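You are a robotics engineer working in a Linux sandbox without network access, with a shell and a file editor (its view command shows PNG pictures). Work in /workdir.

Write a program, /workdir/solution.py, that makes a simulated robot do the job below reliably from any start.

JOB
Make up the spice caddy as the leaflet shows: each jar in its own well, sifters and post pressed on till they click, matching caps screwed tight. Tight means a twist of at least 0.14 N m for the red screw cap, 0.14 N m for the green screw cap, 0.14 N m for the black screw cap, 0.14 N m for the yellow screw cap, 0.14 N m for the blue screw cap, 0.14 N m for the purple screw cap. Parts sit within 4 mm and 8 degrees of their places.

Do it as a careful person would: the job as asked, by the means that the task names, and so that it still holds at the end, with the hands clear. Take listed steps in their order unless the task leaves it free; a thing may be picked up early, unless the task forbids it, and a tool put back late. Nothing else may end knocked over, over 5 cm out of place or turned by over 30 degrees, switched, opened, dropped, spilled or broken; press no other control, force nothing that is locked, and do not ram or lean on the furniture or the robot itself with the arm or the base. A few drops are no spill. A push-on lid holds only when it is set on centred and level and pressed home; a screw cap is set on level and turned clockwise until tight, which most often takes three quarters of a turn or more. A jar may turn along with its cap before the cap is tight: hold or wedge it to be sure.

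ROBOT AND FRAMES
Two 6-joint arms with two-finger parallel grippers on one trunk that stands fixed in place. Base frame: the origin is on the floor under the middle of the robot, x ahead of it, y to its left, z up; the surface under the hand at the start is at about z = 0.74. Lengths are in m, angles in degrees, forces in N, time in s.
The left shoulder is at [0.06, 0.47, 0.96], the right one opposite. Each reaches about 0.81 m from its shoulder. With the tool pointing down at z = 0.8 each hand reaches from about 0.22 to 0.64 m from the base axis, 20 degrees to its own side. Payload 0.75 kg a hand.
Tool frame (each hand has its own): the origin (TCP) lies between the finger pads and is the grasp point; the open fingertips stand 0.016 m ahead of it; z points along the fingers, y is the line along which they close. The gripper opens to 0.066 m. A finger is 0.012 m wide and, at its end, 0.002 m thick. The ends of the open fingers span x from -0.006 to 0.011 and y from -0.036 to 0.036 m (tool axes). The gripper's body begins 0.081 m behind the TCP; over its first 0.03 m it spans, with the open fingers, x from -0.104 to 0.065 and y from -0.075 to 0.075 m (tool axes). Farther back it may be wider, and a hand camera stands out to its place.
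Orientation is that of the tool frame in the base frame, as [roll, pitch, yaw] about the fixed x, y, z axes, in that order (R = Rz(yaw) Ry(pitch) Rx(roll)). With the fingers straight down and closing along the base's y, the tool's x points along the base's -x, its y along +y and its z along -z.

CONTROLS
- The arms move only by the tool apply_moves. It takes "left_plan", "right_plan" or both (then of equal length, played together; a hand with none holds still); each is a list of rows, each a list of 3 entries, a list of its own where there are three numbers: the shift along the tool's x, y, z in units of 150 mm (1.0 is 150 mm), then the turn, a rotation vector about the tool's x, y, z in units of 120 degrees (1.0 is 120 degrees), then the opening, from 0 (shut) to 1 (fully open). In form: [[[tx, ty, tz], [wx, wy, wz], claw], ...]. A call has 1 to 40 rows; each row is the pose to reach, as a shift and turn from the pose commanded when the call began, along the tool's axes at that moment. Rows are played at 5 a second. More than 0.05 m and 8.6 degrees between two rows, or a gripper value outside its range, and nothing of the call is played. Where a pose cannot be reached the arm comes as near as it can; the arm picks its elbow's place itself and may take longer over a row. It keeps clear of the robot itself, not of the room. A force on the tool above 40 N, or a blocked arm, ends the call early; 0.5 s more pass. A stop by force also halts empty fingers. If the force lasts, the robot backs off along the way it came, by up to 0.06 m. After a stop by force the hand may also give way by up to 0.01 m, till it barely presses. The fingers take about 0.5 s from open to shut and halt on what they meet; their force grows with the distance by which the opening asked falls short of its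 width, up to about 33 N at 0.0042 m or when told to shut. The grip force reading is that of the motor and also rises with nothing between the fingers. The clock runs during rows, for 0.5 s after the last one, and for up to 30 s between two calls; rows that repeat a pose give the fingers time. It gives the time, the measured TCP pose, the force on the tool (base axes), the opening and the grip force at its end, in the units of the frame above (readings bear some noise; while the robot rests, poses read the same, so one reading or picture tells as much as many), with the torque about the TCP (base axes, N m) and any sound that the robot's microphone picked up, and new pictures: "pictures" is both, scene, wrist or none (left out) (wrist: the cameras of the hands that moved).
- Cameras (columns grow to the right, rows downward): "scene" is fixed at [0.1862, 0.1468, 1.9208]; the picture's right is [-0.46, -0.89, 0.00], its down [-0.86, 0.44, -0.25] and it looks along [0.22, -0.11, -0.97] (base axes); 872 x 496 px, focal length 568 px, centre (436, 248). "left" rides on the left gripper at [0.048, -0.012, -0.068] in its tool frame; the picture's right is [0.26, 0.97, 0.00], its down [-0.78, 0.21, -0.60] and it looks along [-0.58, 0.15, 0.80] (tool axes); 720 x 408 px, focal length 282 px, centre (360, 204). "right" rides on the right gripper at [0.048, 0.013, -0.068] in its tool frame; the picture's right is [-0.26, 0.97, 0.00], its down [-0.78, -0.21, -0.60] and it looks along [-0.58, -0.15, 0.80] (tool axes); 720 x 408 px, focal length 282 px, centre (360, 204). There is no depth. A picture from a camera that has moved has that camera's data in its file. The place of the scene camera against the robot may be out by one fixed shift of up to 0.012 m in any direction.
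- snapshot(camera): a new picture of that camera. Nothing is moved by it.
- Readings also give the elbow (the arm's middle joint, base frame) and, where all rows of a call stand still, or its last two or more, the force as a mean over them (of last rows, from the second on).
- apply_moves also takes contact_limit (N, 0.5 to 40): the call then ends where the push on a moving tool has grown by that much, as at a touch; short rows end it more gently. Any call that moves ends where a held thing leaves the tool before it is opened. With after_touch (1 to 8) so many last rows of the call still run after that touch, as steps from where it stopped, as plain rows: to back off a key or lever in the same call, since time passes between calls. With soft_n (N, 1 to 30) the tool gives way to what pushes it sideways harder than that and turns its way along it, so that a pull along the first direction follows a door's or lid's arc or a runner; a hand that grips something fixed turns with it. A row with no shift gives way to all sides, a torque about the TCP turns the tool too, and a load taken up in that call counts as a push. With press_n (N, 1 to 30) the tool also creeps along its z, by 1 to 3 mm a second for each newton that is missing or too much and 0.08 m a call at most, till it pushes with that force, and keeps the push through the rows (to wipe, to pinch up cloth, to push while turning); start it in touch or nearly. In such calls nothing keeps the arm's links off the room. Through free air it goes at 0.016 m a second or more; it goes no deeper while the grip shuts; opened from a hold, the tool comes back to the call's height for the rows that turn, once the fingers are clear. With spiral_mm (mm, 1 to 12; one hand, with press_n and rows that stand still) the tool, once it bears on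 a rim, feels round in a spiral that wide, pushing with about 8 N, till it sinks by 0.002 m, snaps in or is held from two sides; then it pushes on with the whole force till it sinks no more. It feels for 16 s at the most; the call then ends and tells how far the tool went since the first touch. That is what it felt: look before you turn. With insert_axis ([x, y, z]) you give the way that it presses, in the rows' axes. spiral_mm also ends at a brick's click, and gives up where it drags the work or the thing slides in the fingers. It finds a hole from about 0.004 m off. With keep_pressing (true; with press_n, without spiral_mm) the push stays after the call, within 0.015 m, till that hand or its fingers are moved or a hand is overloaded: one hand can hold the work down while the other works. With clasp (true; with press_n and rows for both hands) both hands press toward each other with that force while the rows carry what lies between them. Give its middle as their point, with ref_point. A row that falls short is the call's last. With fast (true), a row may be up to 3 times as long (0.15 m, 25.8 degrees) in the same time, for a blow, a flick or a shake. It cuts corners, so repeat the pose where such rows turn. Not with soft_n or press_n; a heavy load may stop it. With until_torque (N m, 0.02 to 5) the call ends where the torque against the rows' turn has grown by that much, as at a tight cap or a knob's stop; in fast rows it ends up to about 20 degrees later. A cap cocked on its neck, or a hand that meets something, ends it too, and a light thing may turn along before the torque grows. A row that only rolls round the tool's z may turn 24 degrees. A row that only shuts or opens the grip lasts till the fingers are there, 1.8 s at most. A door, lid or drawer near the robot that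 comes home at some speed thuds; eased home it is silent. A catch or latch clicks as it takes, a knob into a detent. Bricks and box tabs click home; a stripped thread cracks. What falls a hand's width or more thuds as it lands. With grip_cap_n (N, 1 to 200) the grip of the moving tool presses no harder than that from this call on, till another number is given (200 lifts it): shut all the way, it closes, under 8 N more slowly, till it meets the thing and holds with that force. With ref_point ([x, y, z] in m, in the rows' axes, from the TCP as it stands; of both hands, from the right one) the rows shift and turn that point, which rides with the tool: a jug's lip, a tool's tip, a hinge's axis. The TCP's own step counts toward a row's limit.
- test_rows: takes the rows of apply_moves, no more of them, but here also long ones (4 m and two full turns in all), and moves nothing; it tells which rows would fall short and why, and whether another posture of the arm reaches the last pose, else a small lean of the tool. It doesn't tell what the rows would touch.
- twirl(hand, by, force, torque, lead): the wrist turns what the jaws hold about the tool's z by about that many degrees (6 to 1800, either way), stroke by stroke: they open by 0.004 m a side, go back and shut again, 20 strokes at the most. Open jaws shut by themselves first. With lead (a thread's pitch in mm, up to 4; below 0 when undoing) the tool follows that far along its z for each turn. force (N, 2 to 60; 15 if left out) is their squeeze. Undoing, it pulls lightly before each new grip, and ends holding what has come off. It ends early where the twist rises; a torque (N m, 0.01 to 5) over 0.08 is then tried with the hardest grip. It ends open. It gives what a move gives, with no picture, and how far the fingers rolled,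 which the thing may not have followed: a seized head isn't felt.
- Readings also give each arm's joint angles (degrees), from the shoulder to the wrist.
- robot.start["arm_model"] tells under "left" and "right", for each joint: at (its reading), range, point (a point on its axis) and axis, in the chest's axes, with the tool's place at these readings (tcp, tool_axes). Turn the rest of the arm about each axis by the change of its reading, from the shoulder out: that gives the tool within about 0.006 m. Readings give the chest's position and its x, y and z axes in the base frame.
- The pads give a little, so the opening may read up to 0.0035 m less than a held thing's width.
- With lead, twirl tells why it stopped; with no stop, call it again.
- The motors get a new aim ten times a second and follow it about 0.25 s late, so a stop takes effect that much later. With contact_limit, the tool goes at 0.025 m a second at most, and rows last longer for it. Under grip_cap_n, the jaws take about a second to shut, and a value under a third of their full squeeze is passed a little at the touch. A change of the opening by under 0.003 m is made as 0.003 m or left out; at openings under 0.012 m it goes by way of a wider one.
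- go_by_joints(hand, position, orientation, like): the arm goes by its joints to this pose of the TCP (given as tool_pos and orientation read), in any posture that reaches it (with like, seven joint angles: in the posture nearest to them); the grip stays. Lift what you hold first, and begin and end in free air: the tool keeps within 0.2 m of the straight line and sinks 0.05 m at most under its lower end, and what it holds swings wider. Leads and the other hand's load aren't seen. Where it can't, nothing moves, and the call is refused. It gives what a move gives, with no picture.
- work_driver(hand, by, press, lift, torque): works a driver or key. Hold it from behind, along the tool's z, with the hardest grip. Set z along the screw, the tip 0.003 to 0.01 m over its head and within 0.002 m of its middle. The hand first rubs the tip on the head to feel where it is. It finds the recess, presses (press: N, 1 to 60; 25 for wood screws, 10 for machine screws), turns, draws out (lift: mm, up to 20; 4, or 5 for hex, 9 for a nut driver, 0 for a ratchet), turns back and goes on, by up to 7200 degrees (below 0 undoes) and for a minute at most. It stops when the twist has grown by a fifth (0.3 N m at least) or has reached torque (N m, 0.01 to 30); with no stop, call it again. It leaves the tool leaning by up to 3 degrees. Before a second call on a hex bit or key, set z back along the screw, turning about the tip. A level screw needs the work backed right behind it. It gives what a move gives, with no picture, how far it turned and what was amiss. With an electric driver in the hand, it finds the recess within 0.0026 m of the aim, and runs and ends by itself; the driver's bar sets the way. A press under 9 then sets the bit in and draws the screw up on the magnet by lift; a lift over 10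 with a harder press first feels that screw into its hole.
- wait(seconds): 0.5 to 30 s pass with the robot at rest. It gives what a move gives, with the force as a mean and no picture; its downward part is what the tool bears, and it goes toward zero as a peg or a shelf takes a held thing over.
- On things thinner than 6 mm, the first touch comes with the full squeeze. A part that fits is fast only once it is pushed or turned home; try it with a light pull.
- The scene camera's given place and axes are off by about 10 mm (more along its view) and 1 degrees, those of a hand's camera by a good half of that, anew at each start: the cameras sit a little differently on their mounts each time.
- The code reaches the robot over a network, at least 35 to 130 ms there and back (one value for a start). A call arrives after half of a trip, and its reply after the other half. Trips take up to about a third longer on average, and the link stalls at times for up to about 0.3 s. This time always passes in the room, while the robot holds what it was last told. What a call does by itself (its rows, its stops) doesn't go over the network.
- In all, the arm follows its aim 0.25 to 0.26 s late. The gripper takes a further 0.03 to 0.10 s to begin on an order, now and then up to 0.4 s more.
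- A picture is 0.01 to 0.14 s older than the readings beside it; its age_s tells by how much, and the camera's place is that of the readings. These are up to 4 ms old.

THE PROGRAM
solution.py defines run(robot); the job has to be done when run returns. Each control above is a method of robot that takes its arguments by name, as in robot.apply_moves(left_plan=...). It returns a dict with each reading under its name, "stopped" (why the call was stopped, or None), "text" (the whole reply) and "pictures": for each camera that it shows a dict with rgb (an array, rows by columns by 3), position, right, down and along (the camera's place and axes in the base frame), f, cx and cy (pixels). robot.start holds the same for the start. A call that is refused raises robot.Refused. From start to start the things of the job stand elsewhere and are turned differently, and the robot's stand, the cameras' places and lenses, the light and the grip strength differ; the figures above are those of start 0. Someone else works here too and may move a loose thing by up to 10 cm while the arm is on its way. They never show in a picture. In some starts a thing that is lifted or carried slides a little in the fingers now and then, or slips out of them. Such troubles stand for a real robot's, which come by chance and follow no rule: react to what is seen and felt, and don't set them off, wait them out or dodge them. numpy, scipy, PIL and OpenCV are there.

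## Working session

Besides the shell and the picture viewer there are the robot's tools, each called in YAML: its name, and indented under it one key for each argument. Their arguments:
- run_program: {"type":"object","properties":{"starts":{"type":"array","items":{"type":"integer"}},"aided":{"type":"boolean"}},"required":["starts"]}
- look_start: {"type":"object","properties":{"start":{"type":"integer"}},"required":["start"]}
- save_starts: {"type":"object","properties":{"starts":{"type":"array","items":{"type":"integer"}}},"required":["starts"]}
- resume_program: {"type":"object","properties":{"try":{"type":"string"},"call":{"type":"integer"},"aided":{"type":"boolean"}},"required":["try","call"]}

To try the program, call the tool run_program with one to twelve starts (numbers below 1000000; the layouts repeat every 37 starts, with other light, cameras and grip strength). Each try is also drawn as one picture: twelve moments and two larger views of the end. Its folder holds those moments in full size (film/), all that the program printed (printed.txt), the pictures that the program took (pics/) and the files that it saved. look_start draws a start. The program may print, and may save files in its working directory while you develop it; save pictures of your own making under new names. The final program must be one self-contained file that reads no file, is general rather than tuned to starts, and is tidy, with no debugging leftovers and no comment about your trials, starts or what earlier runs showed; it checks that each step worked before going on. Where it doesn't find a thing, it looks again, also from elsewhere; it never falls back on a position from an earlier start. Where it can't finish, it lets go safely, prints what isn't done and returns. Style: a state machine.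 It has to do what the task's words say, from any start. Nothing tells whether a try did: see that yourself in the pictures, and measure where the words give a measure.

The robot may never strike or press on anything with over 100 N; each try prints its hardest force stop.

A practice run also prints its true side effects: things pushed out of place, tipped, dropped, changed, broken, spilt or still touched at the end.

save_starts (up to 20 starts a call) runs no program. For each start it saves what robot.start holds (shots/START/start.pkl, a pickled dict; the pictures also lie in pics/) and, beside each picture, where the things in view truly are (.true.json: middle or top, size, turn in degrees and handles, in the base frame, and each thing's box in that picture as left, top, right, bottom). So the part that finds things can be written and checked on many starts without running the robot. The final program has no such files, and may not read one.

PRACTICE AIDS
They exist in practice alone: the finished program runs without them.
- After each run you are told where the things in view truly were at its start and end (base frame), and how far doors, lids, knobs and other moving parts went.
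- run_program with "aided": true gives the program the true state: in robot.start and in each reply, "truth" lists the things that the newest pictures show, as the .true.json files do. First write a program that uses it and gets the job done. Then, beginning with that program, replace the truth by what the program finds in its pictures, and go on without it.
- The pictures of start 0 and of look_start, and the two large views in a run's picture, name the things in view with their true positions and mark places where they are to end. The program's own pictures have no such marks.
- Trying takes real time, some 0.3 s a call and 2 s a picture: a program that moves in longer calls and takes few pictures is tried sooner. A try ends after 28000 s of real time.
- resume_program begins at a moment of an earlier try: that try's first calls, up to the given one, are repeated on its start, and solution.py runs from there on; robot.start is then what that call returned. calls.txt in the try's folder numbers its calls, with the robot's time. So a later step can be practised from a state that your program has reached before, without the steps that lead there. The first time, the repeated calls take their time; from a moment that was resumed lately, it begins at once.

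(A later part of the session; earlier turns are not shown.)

View /workdir/runs/045_start451/film.png

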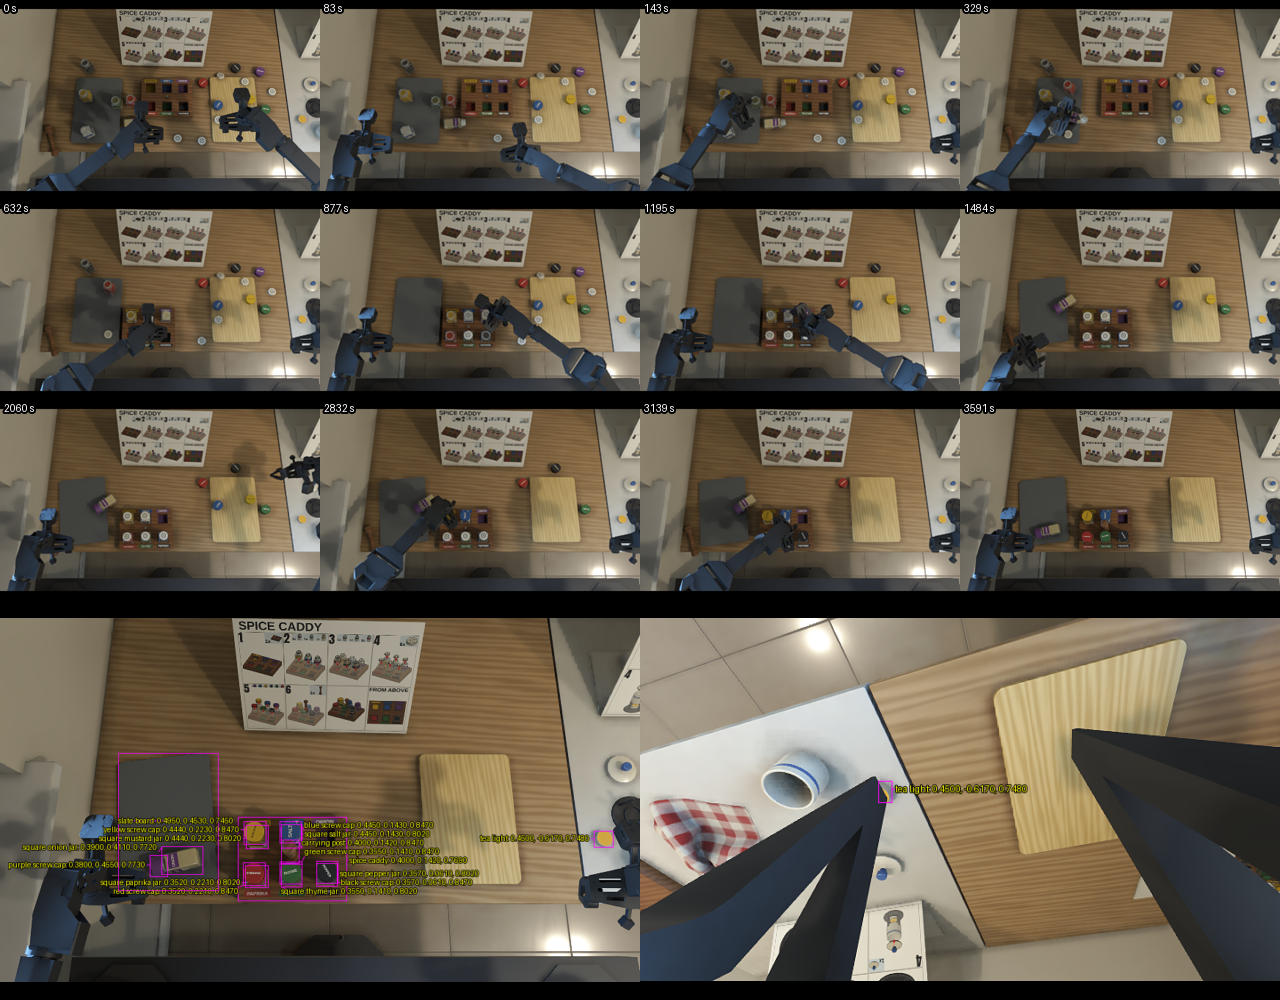

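```bash
cd /workdir && ls runs/045_start451 runs/045_start451/film && ls runs/045_start451/pics | wc -l && awk '{ if (1) print }' runs/045_start451/calls.txt | cut -c1-230 | awk 'NR>0' | grep -n "" | awk -F: '{ $1=""; print }' | sed -n 1,3p; grep -n "twirl" runs/045_start451/calls.txt | cut -c1-260 | head
```

```text
runs/045_start451:
calls.txt
film
film.png
pics
printed.txt
solution.py

runs/045_start451/film:
00_0s.png
01_83s.png
02_143s.png
03_329s.png
04_632s.png
05_877s.png
06_1195s.png
07_1484s.png
08_2060s.png
09_2832s.png
10_3139s.png
11_3591s.png
1008
 1 2.5 s apply_moves
 2 4.5 s apply_moves
 3 5.4 s apply_moves
```

```bash
cd /workdir && cat src/h_job.py
```

```text
# ---------------------------------------------------------------- the job

PRESS_FORCES = (9, 15, 20, 25, 30)
THREAD_PITCH, STROKE, TIGHT_TWIST = 0.003, rad(160), 0.38
SEATED_WITHIN = {"jar": (0.011, 0.007, 9), "sifter": (0.004, 0.006, 6), "cap": (0.004, 0.003, 6)}
PECKS = np.r_[np.zeros((2, 2)), 0.0026 * turn(2, rad([0, 180, 60, 240, 120, 300]))[:, :2, 0]]
SIDE_GLANCES = ((0.05, 0, -0.015), (0.035, 0, -0.01), (0.025, 0, 0), (-0.03, 0, -0.01))
ASKEW, POST_SHIFT = rad(9), 0.002
PASSING_LINE = -0.07
MOST_ROUNDS = 200


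class Job:
    """The state machine: each state is a method that returns the next one."""

    def __init__(self, robot):
        self.arms = [Arm(robot, "right"), Arm(robot, "left")]
        self.arm = self.fitter = self.arms[1]
        self.room = Room(self.fitter)
        self.scout = Scout(self.room, self.arms)
        self.part, self.grasp, self.seat, self.goal, self.avoid = self.room.caddy, 0, None, None, ()
        self.surveyed, self.mapped, self.rounds = False, False, 0
        self.faults = Trouble, robot.Refused, ValueError, LookupError, cv2.error

    # ---- taking stock

    def survey(self):
        """Calibrates both arms and finds everything on the table; is done twice if the map has gaps."""
        scout = self.scout
        for arm in self.arms:
            scout.calibrate_on_caddy(arm)
            scout.scan_side(arm, 10)
        scout.find_prints()
        complete = scout.map_room()
        scout.find_prints()
        scout.find_post()
        self.surveyed, self.mapped = True, complete or self.surveyed
        return self.choose

    def search(self):
        """Looks for a missing part patch by patch, outward from where it or its like was seen last."""
        scout, part, room = self.scout, self.part, self.room
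        alike = [p.centre for p in room.things() if p.kind in (part.kind, "caddy")]
        likely = np.r_[(np.mean(alike, 0) if part.last_seen is None else part.last_seen)[:2], 0]
        patches = grid(room.front + np.arange(0.07, 0.5, 0.14), room.wall - np.arange(0.08, TABLE_WIDTH, 0.15), (0,))
        around = np.linspace(-0.06, 0.06, 5)
        for middle in [likely] + sorted(patches, key=lambda place: norm(place - likely)):
            self.arm = self.nearest_arm(middle)
            scout.scan(self.arm, grid(around, around, (TABLE + 0.05,)) + middle, 4)
            scout.find_prints()
            scout.find_post()
            if part.pose is None and part.kind in TOPS:
                scout.find_tumbled(self.arm, part)
            if part.pose is not None:
                return self.choose
        part.failures += 3
        raise Trouble(f"the {part} is nowhere to be seen")

    def choose(self):
        """Takes up the next part in the leaflet's order."""
        room, missing = self.room, self.scout.missing()
        self.rounds += 1
        if room.caddy.given_up or self.rounds > MOST_ROUNDS:
            return self.finish
        if not self.mapped:
            return self.survey
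        if missing:
            self.part = missing[0]
            return self.search
        self.scout.views, self.scout.sightings = [], []
        due = list(filter(room.is_due, room.loose))
        if not due:
            return self.finish
        berth = room.caddy.pose
        if well_reach(berth) > WELL_REACH and not any(p.done for p in room.loose[3:]):
            self.part, berth = room.caddy, caddy_berth(room)
        if berth is None:
            raise Trouble("there is no room for the caddy within reach")
        blockers = [p for p in in_the_way(room, berth) if p.failures < 5]
        D("berth", berth[:2, 3].round(3), *blockers) if blockers or berth is not room.caddy.pose else 0  #D
        if blockers:
            self.part = min(blockers, key=lambda p: (p.failures, tilt_of(p.pose) > 45))
            self.seat, self.avoid = None, between(room.caddy.pose, berth, 4)
        elif berth is not room.caddy.pose:
            self.seat, self.avoid = berth, ()
        else:
            self.part = min(due, key=attrgetter("rank"))
            self.seat, self.avoid = room.seat_of(self.part), ()
            if room.on_seat(self.part):
                return self.check
        return self.plan

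    # ---- fetching a part

    def plan(self):
        """Settles the arm and the grasp. What hems the part in, or lies where it is to be passed on, goes first."""
        room, part = self.room, self.part
        free = any(len(usable_grasps(room, arm, part, part.pose)[0]) for arm in self.arms)
        crowded = np.array([room.front + 0.07, PASSING_LINE]) if free else part.centre[:2]
        gaps = {p: norm(p.centre[:2] - crowded) for p in room.things() if p in room.loose and not p.done}
        neighbours = [p for p in sorted(gaps, key=gaps.get) if gaps[p] < 0.15 and p is not part][:2]
        passed_in_vain = free and part.moves and gaps.get(part, 1) < 0.15
        aside, choice = [*self.avoid, shift(*crowded, TABLE)], None
        for mover, seat, avoid in [(part, self.seat, self.avoid)] + [(p, None, aside) for p in neighbours]:
            mover.last_seen = mover.centre
            plan = plan_move(room, self.arms, mover, seat, avoid)
            choice = (mover, avoid, plan) if plan else choice
            if plan and (plan[-1] is seat or not passed_in_vain):
                break
        if choice:
            self.part, self.avoid, (self.arm, self.grasp, self.seat) = choice
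            part.failures += self.part is not part
            return self.approach
        self.arm = self.nearest_arm(part.centre)
        if part.failures % 3 == 1:
            for doubted in [part] + neighbours:
                self.scout.examine(self.arm, doubted, spread=LOOSE / 3)
        raise Trouble(f"there is no way to take the {part}")

    def approach(self):
        """Looks at the part again from just before it."""
        arm, part, grasps, views = self.arm, self.part, grasps_of(self.part.kind), []
        grasp, back = grasps.poses[self.grasp], shift(z=-BACK_OFF[part.kind])
        stops = arm.joints_for(part.pose @ grasp @ back @ frame(origin=[*SIDE_GLANCES, TCP]))
        handy = (joint_room(stops) > 0) & (self.room.clearance(arm, stops, WIDEST) > 0.015)
        for joints in [*stops[:-1][handy[:-1]][:1], stops[-1]]:
            self.scout.travel(arm, joints)
            views.append(arm.view())
        fit = self.scout.update(part, views)
        if not fit or not fit.evidence[-1].telling:
            self.scout.examine(arm, part, views[-1:])
            self.scout.travel(arm, arm.joints_for(part.pose @ grasp @ back))
        if norm(part.centre - part.last_seen) > 0.012:
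            part.moves += 1
            return self.choose
        arm.open_to(grasps.openings[self.grasp])
        return self.take

    def take(self):
        arm, part, grasps = self.arm, self.part, grasps_of(self.part.kind)
        self.grip(part.pose @ grasps.poses[self.grasp], grasps.widths[self.grasp])
        if part.kind == "caddy":
            return self.slide
        height = SINK[part.kind] + 0.018 if self.room.on_caddy(part) else 0.025
        arm.held, arm.in_hand, arm.sounds = part, inv(grasps.squared[self.grasp]), ""
        self.goal, part.pose = part.pose, None
        self.lift(height)
        return self.deliver

    def slide(self):
        arm, caddy = self.arm, self.part
        hold, bias = inv(caddy.pose) @ arm.pose, arm.bias
        for pushed in in_the_way(self.room, self.seat):
            pushed.lose()
        try:
            for _ in range(2):
                arm.glide(self.seat @ hold, 0.01)
        finally:
            arm.bias = bias
            self.room.move_caddy(on_table(arm.pose @ inv(hold)))
        self.let_go()
        self.scout.examine(arm, caddy)
        caddy.moves += 1
        caddy.failures += caddy.moves > 2
        return self.choose

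    def deliver(self):
        """Decides, from how the part really sits in the hand, whether it goes to its seat or is put down."""
        arm, part = self.arm, self.part
        measured = self.measure_hold()
        slid_back = norm(centre_of(part.kind, arm.pose @ arm.in_hand) - centre_of(part.kind, self.goal)) < 0.012
        if slid_back:
            return self.set_down
        if measured and self.seat is not None and not part.given_up:
            goal = self.place_for_held(self.room.seat_of(part))
            if goal is not None:
                self.goal = goal
                return self.insert
        goal = self.place_for_held(None, self.avoid)
        self.goal = self.goal if goal is None else goal
        self.hover(0.025)
        return self.set_down

    def set_down(self):
        arm, part = self.arm, self.part
        on_edge = part.kind in TOPS and tilt_of(self.goal) > 60
        if self.lower(-0.006 if on_edge else -0.0005, tolerance=0.004) > 0.012:
            raise Trouble(f"something is under the {part}")
        part.moves += 1
        self.let_go()
        part.pose = self.room.settled(part.kind, toppled(part.kind, part.pose) if part.kind in TOPS else part.pose)
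        if not self.scout.update(part, [arm.view()]):
            self.scout.examine(arm, part)
        return self.choose

    # ---- fitting it

    def insert(self):
        """Measures the seat afresh and lowers the part onto it."""
        arm, part, room = self.arm, self.part, self.room
        sink, on_seat = SINK[part.kind], inv(room.seat_of(part)) @ self.goal
        self.scout.examine(arm, room.base_of(part), near=self.above_goal(HOVER[part.kind]))
        self.goal = room.seat_of(part) @ on_seat
        self.hover(HOVER[part.kind])
        if part.kind == "post":
            self.lower(HOVER["post"] - 0.022, tolerance=0.002, depth=0.005)
        axis = arm.in_hand[:3, 2]
        for aside in np.diff(PECKS, axis=0, prepend=0):
            self.goal = shift(*aside) @ self.goal
            self.lower(sink + 0.002, tolerance=0.0011, depth=0.002)
            high = self.lower(sink - 0.005, tolerance=0.0018, longest=0.004)
            if high < sink - 0.0025 and not arm.clicked:
                high = self.lower(-0.001, tolerance=0.004, longest=0.008)
            if high < 0.005 or arm.clicked:
                return self.press_home if part.kind in ("sifter", "post") else self.release
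            arm.glide(shift(z=sink + 0.012) @ self.goal @ inv(arm.in_hand), 0.012)
            if part.kind != "post":
                self.recheck_hold()
            if axis @ arm.in_hand[:3, 2] < np.cos(ASKEW):
                break
        self.withdraw()
        raise Trouble(f"the {part} does not go in")

    def press_home(self):
        """A post that does not click may stand beside its pin, and would fall between the jars if let go of."""
        arm, part = self.arm, self.part
        self.press_till_click(arm.in_hand[:3, 3], PRESS_FORCES[:-1])
        if part.kind == "post" and not arm.clicked and part.failures < 3:
            arm.press(0)
            self.withdraw()
            raise Trouble(f"the {part} did not click")
        return self.release

    def release(self):
        self.let_go()
        self.part.home = self.arm.clicked
        return self.check

    def check(self):
        """Looks at how the part sits, and at what is left to do about it."""
        part = self.part
        if part.home and part.kind in ("sifter", "post"):
            part.pose, part.done = self.room.seat_of(part), True
            return self.choose
        if part.kind == "post":
            part.pose = self.room.seat_of(part)
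            return self.tamp
        if not any(self.looks_seated() for _ in range(2)):
            part.failures += 1
            return self.plan if not part.given_up else self.choose
        if part.kind == "jar":
            part.pose, part.done = self.room.seat_of(part), True
        return {"jar": self.choose, "sifter": self.tamp, "cap": self.reach_cap}[part.kind]

    def tamp(self):
        """Presses on the part's top with the shut fingertips."""
        arm, part = self.fitter, self.part
        self.arm, top = arm, carry(part.pose, UP * HEIGHTS[part.kind])
        goal = self.from_above(top, 0.0) @ shift(*-FINGERTIP)
        self.scout.travel(arm, arm.joints_for(arm.within_reach(shift(z=0.02) @ goal)))
        arm.open_to(0)
        arm.sounds = ""
        felt = arm.creep(shift(z=-0.008) @ goal, -UP, FINGERTIP, longest=0.008) > 0.002
        if felt:
            self.press_till_click(FINGERTIP, PRESS_FORCES)
        part.home = arm.clicked
        arm.glide(shift(z=0.03) @ goal)
        arm.open_to(WIDEST)
        if part.home:
            return self.check
        if not felt:
            part.lose()
        raise Trouble(f"the {part} did not click")

    def reach_cap(self):
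        """Brings the open hand over the cap on its jar."""
        self.arm = arm = self.fitter
        self.scout.travel(arm, arm.joints_for(arm.within_reach(shift(z=0.035) @ self.round_cap())))
        return self.screw

    def screw(self):
        """Turns the cap clockwise, stroke by stroke, till a fresh grip finds it tight."""
        arm, cap = self.arm, self.part
        for _ in range(8):
            arm.open_to(0.06)
            arm.roll_to(-STROKE, 20)
            if not self.scout.update(cap, [arm.view()]):
                raise Trouble(f"the {cap} is not to be seen on its jar")
            self.grip(self.round_cap(), 2 * CAP_RADIUS)
            arm.press(3)
            if cap.home and self.bears_twist():
                self.let_go()
                return self.check_cap
            cap.home = arm.roll_to(STROKE, until_torque=0.17) and self.bears_twist()
            turned = arm.read[5] + STROKE
            cap.pose = shift(z=-THREAD_PITCH * turned / rad(360)) @ cap.pose @ frame(turn(2, -turned))
            arm.press(0)
        raise Trouble(f"the {cap} does not get tight")

    def check_cap(self):
        """A tight cap is level and has gone down its thread."""
        cap = self.part
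        self.scout.examine(self.arm, cap, spread=LOOSE / 3)
        _, high, tilt = self.misfit()
        D(" screwed", cap, "aside %.1f high %.1f tilt %.1f" % (_ * 1e3, high * 1e3, tilt))  #D
        if high > -0.0015 or tilt > 6:
            raise Trouble(f"the {cap} is not down on its jar")
        cap.done = True
        return self.choose

    # ---- trouble and the end

    def setback(self, trouble):
        """Tells of a step that failed and counts it against the part."""
        print(f"Setback with the {self.part}: {str(trouble).split(';')[0]}")
        self.part.failures, self.part.trouble = self.part.failures + 1, str(trouble)
        self.arm.shunned.append(self.arm.read)
        return self.recover if self.part.failures < 2 * MOST_FAILURES else self.finish

    def recover(self):
        """Gets the hand clear after a step that failed, with the part if it is still held."""
        arm, part = self.arm, self.arm.held
        arm.ease_off()
        if part and arm.width < 0.008:
            part.last_seen, arm.held = arm.pose[:3, 3], None
        if not arm.held:
            self.let_go()
            return self.choose
        if arm.clicked:
            return self.release
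        self.lift(0.03)
        if part.failures % 2 == 0:
            self.seat = None
        return self.deliver if part.failures % 3 else self.abandon

    def abandon(self):
        """Lowers the held part over a free spot till it touches, however it hangs, and lets go."""
        arm, part, avoid = self.arm, self.arm.held, [self.room.caddy.pose]
        place = self.place_for_held(None, avoid)
        if place is None:
            places, costs = standing_places(self.room, arm, part, avoid)
            goal, rise = self.from_above(places[costs.argmin(), :3, 3] + UP * 0.02, arm.read[5]), HEIGHTS[part.kind]
        else:
            goal, rise = place @ inv(arm.in_hand), 0.05
        self.scout.travel(arm, arm.joints_for(arm.within_reach(shift(z=rise) @ goal)))
        arm.creep(arm.within_reach(goal), -UP, tolerance=0.01, longest=0.01)
        self.let_go()
        part.lose()
        return self.choose

    def finish(self):
        """Puts down what is still held, takes both hands out of the way and tells what is not done."""
        for _, arm in itertools.product(range(2), self.arms):
            try:
                self.arm = arm
                if arm.held:
                    self.abandon()
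                self.scout.park(arm)
            except self.faults as trouble:
                print(f"The {arm.side} arm is not parked: {trouble}")
        left = [part for part in self.room.loose if not part.done]
        for part in left:
            print(f"Not done: the {part} ({part.trouble or self.room.caddy.trouble or 'an earlier step is open'})")
        if not left:
            print("The spice caddy is made up.")

    # ---- motions and measures that the states share

    def nearest_arm(self, point):
        return min(self.arms, key=lambda arm: norm(arm.shoulder - point))

    def place_for_held(self, seat, avoid=()):
        """The best pose for the held part, on a seat or else on the table; None if there is none."""
        arm = self.arm
        hold = inv(arm.in_hand)[None], np.array([arm.width]), np.zeros(1)
        return best_place(self.room, arm, arm.held, hold, seat, avoid)[2]

    def above_goal(self, height):
        """The posture that holds the part this high over where it is to go."""
        return self.arm.joints_for(self.arm.within_reach(shift(z=height) @ self.goal @ inv(self.arm.in_hand)))

    def hover(self, height):
        """Holds the part over where it is to go, once it has stopped shifting in the fingers."""
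        for _ in range(3):
            self.scout.travel(self.arm, self.above_goal(height))
            if self.recheck_hold() < 0.003:
                break

    def measure_hold(self):
        """The post hardly shows against the caddy's wood, so a slip seen there is measured over the bare table."""
        arm, room, before, here = self.arm, self.room, self.arm.in_hand, self.arm.read
        measured = self.scout.check_hold(arm)
        doubtful = (self.part.kind == "post" and norm((arm.in_hand - before)[:3, 3]) > POST_SHIFT
                    and room.on_caddy(Part("post", pose=arm.pose @ before)))
        bare = self.place_for_held(None, [room.caddy.pose]) if doubtful else None
        if bare is not None:
            above = arm.within_reach(shift(z=0.04) @ bare @ inv(arm.in_hand))
            arm.in_hand = before
            self.scout.travel(arm, arm.joints_for(above))
            self.scout.check_hold(arm)
            self.scout.travel(arm, here)
        return measured

    def recheck_hold(self):
        """Gives how far the part has shifted in the fingers; if a round one has spun, its goal spins along."""
        before = self.arm.in_hand
        self.measure_hold()
        change = inv(before) @ self.arm.in_hand
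        if self.part.kind != "jar":
            self.goal = self.goal @ frame(turn(2, yaw_of(change)))
        return norm(change[:3, 3])

    def withdraw(self):
        """Raises the held part straight up from its seat."""
        arm = self.arm
        height = (arm.pose @ arm.in_hand - self.goal)[2, 3]
        arm.glide(shift(z=HOVER[self.part.kind] - height) @ arm.pose, 0.012)

    def lift(self, height):
        """Raises the hand, drawing it away from the wall as far as the window sill demands."""
        arm, room = self.arm, self.room
        ends = [shift(0, -aside, height) @ arm.pose for aside in (0, 0.012, 0.025, 0.045)]
        clear = [self.clearance_to(end, room.things(), ground=False) for end in ends]
        arm.glide(ends[np.argmax(np.minimum(clear, 0.012))], 0.012)

    def clearance_to(self, end, without, **options):
        """How near the arm comes to anything on the straight way to a pose."""
        arm = self.arm
        joints = arm.joints_for(between(arm.pose, arm.within_reach(end), 5)[1:])
        return self.room.clearance(arm, joints, arm.width, without, **options).min()

    def lower(self, height, **care):
        """Lowers the held part to this height over where it is to go; gives the height it got to."""
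        arm = self.arm
        return height + arm.creep(shift(z=height) @ self.goal @ inv(arm.in_hand), -UP, arm.in_hand[:3, 3], **care)

    def round_cap(self):
        """The tool pose that begins a stroke, with the fingertips clear of the jar's shoulders."""
        return self.from_above(self.part.centre + UP * 0.007, -STROKE) @ shift(x=-0.001)

    def from_above(self, point, roll):
        """The tool pose that points straight down at a point, with the last joint at roll."""
        joints = self.arm.joints_for(self.arm.within_reach(frame(pointing(0), point)))
        return frame(self.arm.tool_at(np.r_[joints[:5], roll])[:3, :3], point)

    def misfit(self):
        """How far the part is beside and above its seat, and by how many degrees it leans."""
        offset = (self.part.pose - self.room.seat_of(self.part))[:3, 3]
        return norm(offset[:2]), offset[2], tilt_of(self.part.pose)

    def looks_seated(self):
        self.scout.examine(self.arm, self.part, spread=LOOSE / 3)
        D(" check", self.part, np.multiply(self.misfit(), (1e3, 1e3, 1)).round(1), self.part.home)  #D
        return np.less_equal(self.misfit(), SEATED_WITHIN[self.part.kind]).all()

    def grip(self, goal, width):
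        """Brings the open fingers to the goal and shuts them on something of this width."""
        arm = self.arm
        short = arm.creep(goal, goal[:3, 2], tolerance=0.0013)
        if short > 0.004:
            raise Trouble(f"the fingers did not get round the {self.part}")
        if short > 0.001:
            arm.press(0)
        if short < -0.003:
            arm.creep(goal, -goal[:3, 2], tolerance=0.0013, depth=0.002)
        arm.open_to(0)
        D(" grip", arm.width)  #D
        if not -0.004 < arm.width - width < 0.0015:
            raise Trouble(f"the fingers did not close on the {self.part}")

    def let_go(self):
        """Takes the push off, opens a little, backs off and opens wide."""
        arm, room = self.arm, self.room
        arm.press(0)
        if arm.held:
            arm.held.pose, arm.held = arm.pose @ arm.in_hand, None
        arm.open_to(arm.width + 0.012)
        if room.clearance(arm, arm.read[None], WIDEST)[0] < 0.02:
            ways = unit(UP * np.array([[0], [1], [9]]) - arm.pose[:3, 2]) * BACK_OFF[self.part.kind]
            ends = [shift(*way) @ arm.pose for way in ways]
            clear = [self.clearance_to(end, [self.part]) for end in ends]
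            arm.glide(ends[np.argmax(np.minimum(clear, 0.012) - (0, 0.003, 0.005))], 0.015)
        arm.open_to(WIDEST)

    def press_till_click(self, point, forces):
        """Presses ever harder, unless the part gives way without a click."""
        arm, lowest = self.arm, self.arm.pose[2, 3] - SINK[self.part.kind]
        for force in forces:
            if not arm.clicked and arm.pose[2, 3] > lowest:
                arm.press(force, point)
                D("  press", force, arm.force, arm.pose[2, 3].round(4), arm.sounds)  #D

    def bears_twist(self):
        """Turns on by small steps; gives whether the cap then holds against the full twist."""
        arm = self.arm
        for _ in range(14):
            arm.roll_to(min(arm.aim[5] + rad(1.3), JOINT_HIGH[5]))
            D("  twist", deg(arm.read[5]).round(1), deg(arm.aim - arm.read)[5].round(1), arm.twist, arm.width)  #D
            if arm.twist >= TIGHT_TWIST:
                return True
        return False


def run(robot):
    job = Job(robot)
    state = job.choose
    while state != job.finish:
        try:
            D("STATE", state.__name__, job.part, job.arm.side)  #D
            state = state()
        except job.faults as trouble:
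            D("TROUBLE", job.part, trouble, "" if isinstance(trouble, Trouble) else _tb.format_exc())  #D
            state = job.setback(trouble)
    job.finish()
```

```bash
cd /workdir && awk '$2>1150 && $2<1520' runs/045_start451/calls.txt | cut -c1-120 | awk '{printf "%s:%s:%s  ", $1,$2,$4} END {print ""}' | fold -w 220; ls runs/045_start451/pics | head -5; python3 - <<'E'
import json,glob
for f in sorted(glob.glob('runs/045_start451/pics/*.json'))[:2]:
    print(f, open(f).read()[:600])
E
cat dev/sheet.py
```

```text
773:1150.3:apply_moves  774:1151.1:apply_moves  775:1152.4:apply_moves  776:1153.4:apply_moves  777:1154.3:apply_moves  778:1155.1:apply_moves  779:1156.7:apply_moves  780:1158.1:apply_moves  781:1159.0:apply_moves  782:
1162.8:apply_moves  783:1163.7:apply_moves  784:1166.9:apply_moves  785:1167.8:apply_moves  786:1171.7:apply_moves  787:1172.5:apply_moves  788:1173.6:apply_moves  789:1174.5:apply_moves  790:1175.3:apply_moves  791:1176
.2:apply_moves  792:1177.0:apply_moves  793:1177.8:apply_moves  794:1178.7:apply_moves  795:1179.7:apply_moves  796:1180.6:apply_moves  797:1181.4:apply_moves  798:1182.3:apply_moves  799:1183.1:apply_moves  800:1184.3:a
pply_moves  801:1185.6:apply_moves  802:1186.7:apply_moves  803:1188.1:apply_moves  804:1189.2:apply_moves  805:1190.2:apply_moves  806:1191.1:apply_moves  807:1194.6:apply_moves  808:1195.5:apply_moves  809:1199.3:apply
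_moves  810:1202.8:apply_moves  811:1203.9:apply_moves  812:1204.7:apply_moves  813:1205.6:apply_moves  814:1206.6:apply_moves  815:1207.5:apply_moves  816:1208.3:apply_moves  817:1209.2:apply_moves  818:1210.0:apply_mov
es  819:1210.8:apply_moves  820:1212.4:apply_moves  821:1213.5:apply_moves  822:1223.9:apply_moves  823:1224.9:apply_moves  824:1226.0:apply_moves  825:1229.8:apply_moves  826:1230.7:apply_moves  827:1232.3:apply_moves  
828:1233.3:apply_moves  829:1241.7:apply_moves  830:1242.8:apply_moves  831:1243.6:apply_moves  832:1244.5:apply_moves  833:1245.3:apply_moves  834:1246.2:apply_moves  835:1247.0:apply_moves  836:1247.9:apply_moves  837:
1248.7:apply_moves  838:1249.5:apply_moves  839:1250.4:apply_moves  840:1251.2:apply_moves  841:1252.1:apply_moves  842:1255.1:apply_moves  843:1256.0:apply_moves  844:1257.4:apply_moves  845:1258.3:apply_moves  846:1259
.3:apply_moves  847:1261.0:apply_moves  848:1262.5:apply_moves  849:1263.3:apply_moves  850:1264.8:apply_moves  851:1265.7:apply_moves  852:1268.0:apply_moves  853:1268.8:apply_moves  854:1270.7:apply_moves  855:1271.6:a
pply_moves  856:1277.9:apply_moves  857:1278.8:apply_moves  858:1279.8:apply_moves  859:1280.7:apply_moves  860:1282.0:apply_moves  861:1283.2:apply_moves  862:1284.1:apply_moves  863:1284.9:apply_moves  864:1285.8:apply
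_moves  865:1287.3:apply_moves  866:1289.0:apply_moves  867:1289.8:apply_moves  868:1291.5:apply_moves  869:1292.4:apply_moves  870:1293.9:apply_moves  871:1294.7:apply_moves  872:1299.3:apply_moves  873:1300.1:apply_mov
es  874:1302.3:apply_moves  875:1303.2:apply_moves  876:1305.4:apply_moves  877:1306.2:apply_moves  878:1308.7:apply_moves  879:1309.5:apply_moves  880:1311.5:apply_moves  881:1312.4:apply_moves  882:1314.3:apply_moves  
883:1315.1:apply_moves  884:1317.1:apply_moves  885:1318.0:apply_moves  886:1320.0:apply_moves  887:1320.8:apply_moves  888:1322.0:apply_moves  889:1323.6:apply_moves  890:1327.2:apply_moves  891:1328.3:apply_moves  892:
1329.1:apply_moves  893:1330.2:apply_moves  894:1331.6:apply_moves  895:1332.6:apply_moves  896:1334.3:apply_moves  897:1335.3:apply_moves  898:1337.7:apply_moves  899:1338.5:apply_moves  900:1341.4:apply_moves  901:1342
.3:apply_moves  902:1344.4:apply_moves  903:1345.2:apply_moves  904:1347.4:apply_moves  905:1348.2:apply_moves  906:1360.5:apply_moves  907:1361.3:apply_moves  908:1362.5:apply_moves  909:1363.3:apply_moves  910:1366.2:a
pply_moves  911:1367.1:apply_moves  912:1370.0:apply_moves  913:1370.9:apply_moves  914:1384.4:apply_moves  915:1385.3:apply_moves  916:1388.2:apply_moves  917:1389.0:apply_moves  918:1390.7:apply_moves  919:1391.6:apply
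_moves  920:1395.3:apply_moves  921:1398.8:apply_moves  922:1399.6:apply_moves  923:1413.0:apply_moves  924:1413.8:apply_moves  925:1415.1:apply_moves  926:1416.0:apply_moves  927:1418.1:apply_moves  928:1419.0:apply_mov
es  929:1421.5:apply_moves  930:1422.3:apply_moves  931:1434.6:apply_moves  932:1435.5:apply_moves  933:1436.8:apply_moves  934:1437.7:apply_moves  935:1439.6:apply_moves  936:1440.4:apply_moves  937:1442.7:apply_moves  
938:1443.6:apply_moves  939:1456.8:apply_moves  940:1457.6:apply_moves  941:1459.7:apply_moves  942:1460.5:apply_moves  943:1464.4:apply_moves  944:1465.3:apply_moves  945:1467.8:apply_moves  946:1468.7:apply_moves  947:
1484.4:apply_moves  948:1485.3:apply_moves  949:1488.4:apply_moves  950:1489.2:apply_moves  951:1493.4:apply_moves  952:1494.2:apply_moves  953:1497.8:apply_moves  954:1498.7:apply_moves  955:1516.3:apply_moves  956:1517
.1:apply_moves  957:1519.3:apply_moves  
000_left.json
000_left.png
000_right.json
000_right.png
000_scene.json
runs/045_start451/pics/000_left.json {"position": [0.2808, 0.1235, 1.0657], "right": [-0.2556, 0.9666, 0.0201], "down": [0.7838, 0.195, 0.5895], "along": [0.5659, 0.1665, -0.8075], "f": 281.9, "cx": 360.0, "cy": 204.0, "age_s": 0.051}
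runs/045_start451/pics/000_right.json {"position": [0.3204, -0.1871, 1.1016], "right": [0.2477, 0.9687, -0.0143], "down": [0.7866, -0.1925, 0.5866], "along": [0.5655, -0.1566, -0.8098], "f": 281.9, "cx": 360.0, "cy": 204.0, "age_s": 0.038}
"""python3 dev/sheet.py RUNDIR a b [side] [cols] : contact sheet of the pictures numbered a..b -> v/sheet.png"""
import glob,json,sys
from PIL import Image,ImageDraw
d,a,b=sys.argv[1],int(sys.argv[2]),int(sys.argv[3]);side=(sys.argv[4:]+['left'])[0];cols=int((sys.argv[5:]+[5])[0])
num=lambda f:int(f.split('/')[-1].split('_')[0])
fs=[f for f in sorted(glob.glob(f'/workdir/runs/{d}/pics/*_{side}.png'),key=num) if a<=num(f)<=b][:cols*6]
w=min(720,1800//cols);h=w*408//720
im=Image.new('RGB',(w*cols,h*((len(fs)+cols-1)//cols)))
for i,f in enumerate(fs):
    t=Image.open(f).resize((w,h));ImageDraw.Draw(t).text((3,3),str(num(f))+str([round(x,2) for x in json.load(open(f[:-3]+'json'))['position']]),fill=(255,255,0));im.paste(t,(w*(i%cols),h*(i//cols)))
im.save('/workdir/v/sheet.png');print(len(fs),num(fs[0]),num(fs[-1]))
```

```bash
cd /workdir && cat src/g_scout.py
```

```text
# ---------------------------------------------------------------- looking around

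MOST_VIEWS = 60
CADDY_STRAYS = (0.4, 0.4, 1.0, 0.2, 0.2, 0.03)
SLIPS = (((-8, -4, 0, 4, 8), (0,), (0, .004, .008)),
         ((0,), (0,), (.012, .015, .018, .021, .024)),
         ((-24, -12, 0, 12, 24), (-.006, 0, .006), (-.004, .004, .012, .02)))


def glances(points):
    """Points to be seen, each from four sides: the points and the directions to see them from."""
    sides = unit(turn(2, np.arange(4) * np.pi / 2 + np.pi / 4)[:, :, 0] + UP * 0.9)
    return np.repeat(points, 4, 0), np.tile(sides, (len(points), 1))


def features_of(part):
    """The points that tell a part's pose, and the directions to see them from."""
    if part.kind == "jar":
        faces = spun(part.pose, 4)
        points = np.r_[grid((-.016, 0, .016), (-LABEL_OUT,), (LABEL_HEIGHT,)), grid((-.014, .014), (.01,), (JAR_TOP,))]
        return carry(faces, points).reshape(-1, 3), np.repeat(unit(1.1 * UP - faces[:, :3, 1]), len(points), 0)
    if part.kind == "caddy":
        points, sides = glances(np.array([(part.pose @ layout)[:3, 2] for _, layout in prints_of("caddy", "")]))
    else:
        points, sides = glances(carry(part.pose, hull_of(part.kind)[::5]))
    return points, unit(sides + 0.7 * UP)


def sight_of(view, cameras, points, sides, free):
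    """How well cameras like the view's, at these poses, would show each point from its side."""
    pixels = np.int32(np.clip(view.project(inv(cameras), points), 0, np.array(free.shape[::-1]) - 1))
    rays = cameras[:, None, :3, 3] - points
    distance = norm(rays, axis=2)
    facing = np.maximum(0, (rays * sides).sum(2) / distance)
    return free[pixels[..., 1], pixels[..., 0]] * facing ** 4 * np.minimum(1, 0.18 / distance) ** 3


def vantages(room, arm, targets, seen, lowest, near, haste):
    """Postures from which the arm's camera adds most to what the seen views show of the targets."""
    (points, sides), chance, count, load = targets, room.chance, 2500, load_of(arm)
    shown = sum((sight_of(v, v.camera[None], points, sides, v.free)[0] for v in seen), np.zeros(len(points)))
    wanted, free = np.exp(-3 * (shown - shown.min())), cv2.erode(arm.last_view.free, np.ones((21, 21)))
    picked = chance.choice(len(points), count, p=wanted / wanted.sum())
    ways = unit(sides[picked] + chance.normal(0, 0.35, (count, 3)))
    eyes = points[picked] + ways * chance.uniform(0.14, 0.3, (count, 1))
    rotations = pointing(*chance.uniform((-np.pi, 0, -np.pi), (np.pi, rad(40), np.pi), (count, 3)).T)
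    poses = frame(rotations, eyes - rotations @ arm.mount[:3, 3])
    poses[:, 2, 3] = np.maximum(poses[:, 2, 3], lowest)
    joints = arm.joints_for(poses)
    joints = joints[(joint_room(joints) > rad(6)) & (abs(joints[:, 3]) < rad(70))][:500]
    gains = sight_of(arm.last_view, arm.tool_at(joints) @ arm.mount, points, sides, free) @ wanted
    joints = joints[np.argsort(-gains / (1 + haste * abs(joints - near).max(1)))][:150]
    return joints[room.clearance(arm, joints, WIDEST, load=load) > 0.025][:4]


def spins_of(part, poses):
    """The poses to try for a part that may have spun: a cap's word matches only within a few degrees."""
    return spun(poses, 72 if part.kind == "cap" else 1)


def slips_of(arm, pitches, shifts, depths):
    """How the held part may sit in the tool after a slip."""
    spin, cant = rad({"cap": (10, 0), "jar": (0, 7)}.get(arm.held.kind, (0, 0)))
    return [frame(turn(1, pitch) @ turn(0, k * cant), (x, 0, z)) @ arm.in_hand @ frame(turn(2, k * spin))
            for pitch, x, z, k in grid(rad(pitches), shifts, depths, (-1, 0, 1) if spin or cant else (0,))]


def borne_out(fit):
    """Whether the views show the part where the fit has it."""
    if fit.kind == "caddy":
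        return fit.prints > (1.4 if fit.moved < 0.005 else 2.4)
    prints = fit.prints / fit.prints_due if fit.prints_due else 0.5
    return (fit.edges + 2.3) / (fit.edges_due + 5) + 0.35 * prints > 0.69


class Scout:
    """Moves the arms about the room and keeps what is known of it up to date."""

    def __init__(self, room, arms):
        self.room, self.arms, self.at_work = room, arms, set(arms)
        self.views, self.sightings, self.caddy_astray = [], [], False

    def unseen(self):
        return [p for p in self.room.loose if p.pose is None and all(arm.held is not p for arm in self.arms)]

    def missing(self):
        return [p for p in self.unseen() if not p.given_up]

    def lowest(self):
        """How low a hand may cross the table."""
        lost = [p for p in self.unseen() if p.last_seen is not None]
        return max([(TALLEST + 0.12) * self.caddy_astray]
                   + [TABLE + PAD + min(HEIGHTS[p.kind] + 0.05, 0.175) for p in self.unseen()]
                   + [min(p.last_seen[2] + HEIGHTS[p.kind] / 2 + 0.04, 0.99) for p in lost])

    def park(self, arm):
        if arm in self.at_work:
            rest = frame(pointing(0), arm.shoulder * (1, 0.93, 1) + (0.24, 0, 0.07))
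            self.follow_route(arm, arm.joints_for(rest))
            self.at_work.remove(arm)

    def follow_route(self, arm, joints):
        path = route(self.room, arm, joints, self.lowest())
        if path is None:
            raise Trouble("there is no clear way")
        arm.follow(path)
        arm.resync()

    def travel(self, arm, joints):
        """Takes an arm to a posture, the other one being out of its way."""
        for other in self.arms:
            if other is not arm:
                self.park(other)
        self.at_work.add(arm)
        self.follow_route(arm, joints)

    def look(self, arm, targets, seen, near=None, haste=0.15):
        """A new view that adds to the seen ones."""
        for joints in vantages(self.room, arm, targets, seen, self.lowest(), arm.read if near is None else near, haste):
            if route(self.room, arm, joints, self.lowest()) is not None:
                self.travel(arm, joints)
                break
        view = arm.view()
        if arm.held:
            view.mask(load_of(arm))
        return view

    def calibrate_on_caddy(self, arm):
        """Views the caddy from all round, to learn where it is and what the arm's readings are out by."""
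        caddy, seen, count = self.room.caddy, [], 0
        while count < 8:
            if len(seen) > 20:
                raise Trouble("the caddy is not to be seen")
            if caddy.pose is None:
                targets = glances(grid((.42, .58), (-.1, .05, .2), (TABLE,)))
            else:
                targets = features_of(caddy)
            seen.append(self.look(arm, targets, seen, haste=0.0))
            fit = find_caddy(seen[-1])
            if fit:
                count += 1
                self.sightings.append((0, fit.evidence[0]))
                guess = caddy.pose if caddy.pose is not None else on_table(fit.pose)
                caddy.pose, = calibrate(self.arms, [guess], self.sightings)
            D("cal", arm.side, fit and round(fit.prints, 1), deg(arm.read).round(), deg(arm.errors[:6]).round(1))  #D
        self.views += seen
        for view in self.views:
            view.place()

    def scan(self, arm, spots, count):
        """Adds views of those spots of the table that are open to view."""
        room = self.room
        covered = np.min([distance_to(p.kind, carry(inv(p.pose), spots)) for p in (room.caddy, room.leaflet)], 0) < 0
        for _ in range(0 if covered.all() else count):
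            self.views = self.views[-MOST_VIEWS:] + [self.look(arm, glances(spots[~covered]), self.views)]

    def scan_side(self, arm, count):
        across = np.arange(0.05, 0.69, 0.06) if arm.side == "left" else np.arange(0.05, -0.56, -0.06)
        self.scan(arm, grid(np.arange(0.27, 0.76, 0.06), across, (TABLE + 0.03,)), count)

    def find_prints(self):
        for part in self.missing():
            others = [p for p in self.room.things() if p.kind != "leaflet" and (part.kind, p.kind) != ("cap", "sifter")]
            outline = OUTLINE_SEEN if part.last_seen is None else OUTLINE_SEEN_AGAIN
            fit = part.kind != "post" and find_by_print(self.views, part.kind, part.name, others, outline)
            if fit:
                part.pose = self.room.settled(part.kind, fit.pose)
                D("found", part, fit)  #D

    def find_post(self):
        room, post = self.room, self.room.part("post", "")
        fit = post in self.missing() and find_post(self.views, room.things(), (room.front, room.wall))
        if fit:
            post.pose = room.settled("post", fit.pose)
            D("found", post, fit)  #D

    def find_tumbled(self, arm, part):
        """Follows up an outline like the part's; an end that is seen to be without a print is the open one."""
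        room, views = self.room, []
        fit = find_tumbled(self.views[-8:], part.kind, room)
        if fit:
            part.pose = fit.pose
            try:
                for _ in range(6):
                    views.append(self.look(arm, features_of(part), views))
            finally:
                part.pose = None
            priors = spins_of(part, end_for_end(part.kind, fit.pose))
            fit = best_fit(views, part, priors, 3, RESTING)
            D("outline", part, fit)  #D
            if fit.witnesses > 1 and borne_out(fit):
                part.pose = room.settled(part.kind, fit.pose)

    def map_room(self):
        """Calibrates on all the parts found so far and maps the table; gives whether pads and leaflet showed."""
        room, sightings = self.room, []
        parts = [p for p in room.things() if prints_of(p.kind, p.name)]
        fits = [Fit(self.views, p.kind, p.name, p.pose, spread=FLAT if p is room.caddy else LOOSE) for p in parts]
        for index, fit in enumerate(fits):
            sightings += [(index, e.of_prints()) for e in fit.evidence if e.prints > 0.3]
        for part, pose in zip(parts, calibrate(self.arms, [fit.pose for fit in fits], sightings)):
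            part.pose = pose
        for view in self.views:
            view.place()
        room.front, room.wall = edges = find_table_edges(self.views, parts)
        colours = table_map(self.views, PAD, parts, edges)
        room.pads, leaflet = [Part("pad", pose=pose) for pose in find_pads(colours)], find_leaflet(colours)
        if leaflet is not None:
            room.leaflet.pose = leaflet
        for part in parts[1:]:
            part.pose = room.settled(part.kind, part.pose)
        D("room", np.round(edges, 3), len(room.pads), leaflet is not None and leaflet[:2, 3].round(3), room)  #D
        return leaflet is not None and len(room.pads) == 2

    def update(self, part, views, spread=RESTING):
        """Refines a part's pose if the views show it about where it was; gives the fit, else None."""
        prior = levelled(part.pose) if part.kind in TOPS and tilt_of(part.pose) < 8 else part.pose
        fit = best_fit(views, part, [prior], 9, spread)
        if not borne_out(fit):
            fit = best_fit(views, part, spins_of(part, prior), 20, spread)
        D(" update", part, fit, "moved", ((fit.pose - part.pose)[:3, 3] * 1e3).round(1))  #D
        if not borne_out(fit):
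            return None
        if part.kind == "caddy":
            self.room.move_caddy(fit.pose)
        part.pose = fit.pose
        return fit

    def measure(self, arm, part, views, near, spread):
        """Adds views till the part is measured from two sides; gives whether it is there at all.

        A jar's outline alone is too vague to build on, so each of its fits begins anew.
        """
        prior = part.pose
        for _ in range(4):
            if part.kind == "jar":
                part.pose = prior
            views.append(self.look(arm, features_of(part), views, near, haste=0.6))
            fit = len(views) > 1 and self.update(part, views, spread)
            if fit and fit.witnesses > 1 and fit.prints >= {"caddy": 4.1, "jar": 0.5}.get(part.kind, 0):
                break
        return bool(fit)

    def seek_caddy(self, arm):
        """Looks round the caddy's last place from high up, and follows up any of its labels that shows."""
        room, views, likely = self.room, [], self.room.caddy.pose
        for _ in range(16):
            views.append(self.look(arm, features_of(Part("caddy", pose=likely)), views))
            guesses = [on_table(pose) for view in views for _, _, pose in guesses_in(view, "caddy", "")
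                       if (abs(to_twist(inv(room.caddy.pose) @ pose)) < CADDY_STRAYS).all()]
            fit = best_fit(views, room.caddy, guesses + [likely], 20, FLAT)
            D(" seek", len(guesses), fit)  #D
            if fit.prints > 3.4:
                room.move_caddy(fit.pose)
                self.caddy_astray = False
                return
            likely = fit.pose if fit.prints else shift(*room.chance.uniform(-0.08, 0.08, 2)) @ room.caddy.pose
        raise Trouble("the caddy is not where it was")

    def examine(self, arm, part, views=(), near=None, spread=RESTING):
        """Measures a part afresh; one that is not there, nor has gone along with the caddy, goes missing."""
        room, near = self.room, arm.read if near is None else near
        if not self.caddy_astray and self.measure(arm, part, list(views), near, spread):
            return
        if room.on_caddy(part) or self.caddy_astray:
            self.caddy_astray = True
            self.seek_caddy(arm)
            if self.measure(arm, part, [], near, spread):
                return
        if part in room.loose and not part.done:
            part.lose()
        raise Trouble(f"the {part} is not where it was")

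    def check_hold(self, arm):
        """Measures how the held part sits in the fingers; gives False if it hides its prints."""
        view, part = arm.view(), arm.held
        axis = unit(arm.in_hand[:3, 2] * (1, 0, 1))
        axes, before = view.tool @ frame(turn(1, np.arctan2(axis[0], axis[2]))), view.tool @ arm.in_hand
        due = evidence_of(view, part.kind, part.name, before, 2)
        if part.kind == "jar" and not due.prints_due and due.edges_due < 20:
            return False
        fit = max((best_fit([view], part, [before], reach, HELD, axes) for reach in (2, 6)), key=by_support)
        if fit.prints_due and not fit.prints:
            by_outline = best_fit([view], Part(part.kind), [before], 3, HELD, axes)
            turned = best_fit([view], part, spins_of(part, by_outline.pose), 3, HELD, axes)
            fit = max(by_outline, turned, key=by_support) if turned.prints else by_outline
        for ranges in SLIPS:
            if fit.outline < 0.7 or not fit.witnesses:
                slipped = best_fit([view], part, view.tool @ slips_of(arm, *ranges), 6, HELD, axes)
                fit = slipped if slipped.witnesses and slipped.support > fit.support + 0.2 else fit
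        D(" hold", part, fit, "slid", (to_twist(inv(view.tool) @ fit.pose @ inv(arm.in_hand)) * np.repeat([57.3, 1e3], 3)).round(1), arm.width)  #D
        if not (fit.outline > 0.3 if part.kind == "post" else fit.witnesses and borne_out(fit)):
            raise Trouble(f"the {part} is not to be seen in the hand")
        arm.in_hand = inv(view.tool) @ fit.pose
        return part.kind == "post" or fit.prints > 0
```

```bash
cd /workdir && python3 dev/sheet.py 045_start451 795 875 left 5 && cp v/sheet.png v/s1.png && python3 dev/sheet.py 045_start451 780 860 right 5 && cp v/sheet.png v/s2.png; ls runs/045_start451/pics/*.png | sed 's/.*\///' | sort -n | awk -F_ '$1>780 && $1<900' | tr '\n' ' '
```

```text
5 801 869
7 790 842
790_right.png 793_left.png 801_left.png 803_left.png 805_left.png 807_left.png 827_right.png 829_right.png 836_right.png 838_right.png 840_right.png 842_right.png 861_right.png 863_right.png 869_left.png 882_left.png 899_left.png 
```

View /workdir/v/s1.png

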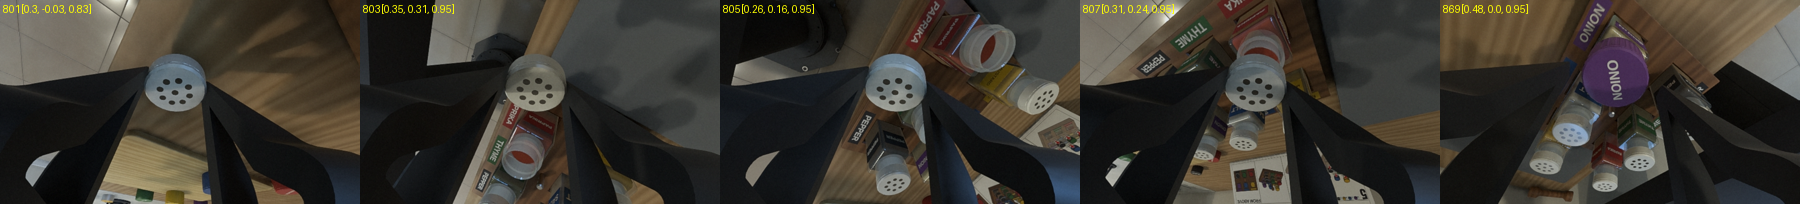

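```bash
cd /workdir && python3 dev/sheet.py 045_start451 860 1010 left 5 && cp v/sheet.png v/s1.png; ls runs/045_start451/pics/*.png | sed 's/.*\///' | sort -n | awk -F_ '$1>700 && $1<1100' | tr '\n' ' '
```

```text
30 869 975
701_left.png 703_left.png 705_left.png 707_left.png 726_right.png 728_right.png 738_right.png 740_right.png 742_right.png 745_right.png 763_right.png 765_right.png 776_right.png 778_right.png 790_right.png 793_left.png 801_left.png 803_left.png 805_left.png 807_left.png 827_right.png 829_right.png 836_right.png 838_right.png 840_right.png 842_right.png 861_right.png 863_right.png 869_left.png 882_left.png 899_left.png 906_left.png 908_left.png 910_left.png 912_left.png 914_left.png 916_left.png 924_left.png 926_left.png 928_left.png 930_left.png 932_left.png 934_left.png 936_left.png 938_left.png 940_left.png 942_left.png 944_left.png 957_left.png 959_left.png 961_left.png 963_left.png 965_left.png 967_left.png 969_left.png 971_left.png 973_left.png 975_left.png 977_left.png 981_left.png 983_left.png 985_left.png 987_left.png 989_left.png 991_left.png 993_left.png 995_left.png 997_left.png 999_left.png 1001_left.png 1003_left.png 1005_left.png 1008_left.png 1010_left.png 1012_left.png 1014_left.png 1016_left.png 1018_left.png 1020_left.png 1022_left.png 1023_left.png 1025_left.png 1027_left.png 1028_left.png 1030_left.png 1034_left.png 1036_left.png 1038_left.png 1040_left.png 1041_left.png 1044_left.png 1045_left.png 1047_left.png 1049_left.png 1051_left.png 1053_left.png 1055_left.png 1057_left.png 1059_left.png 1062_left.png 1064_left.png 1066_left.png 1069_left.png 1071_left.png 1073_left.png 1075_left.png 1077_left.png 1080_left.png 1083_left.png 1086_left.png 1089_left.png 1091_left.png 1093_left.png 1095_left.png 1098_left.png 
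```

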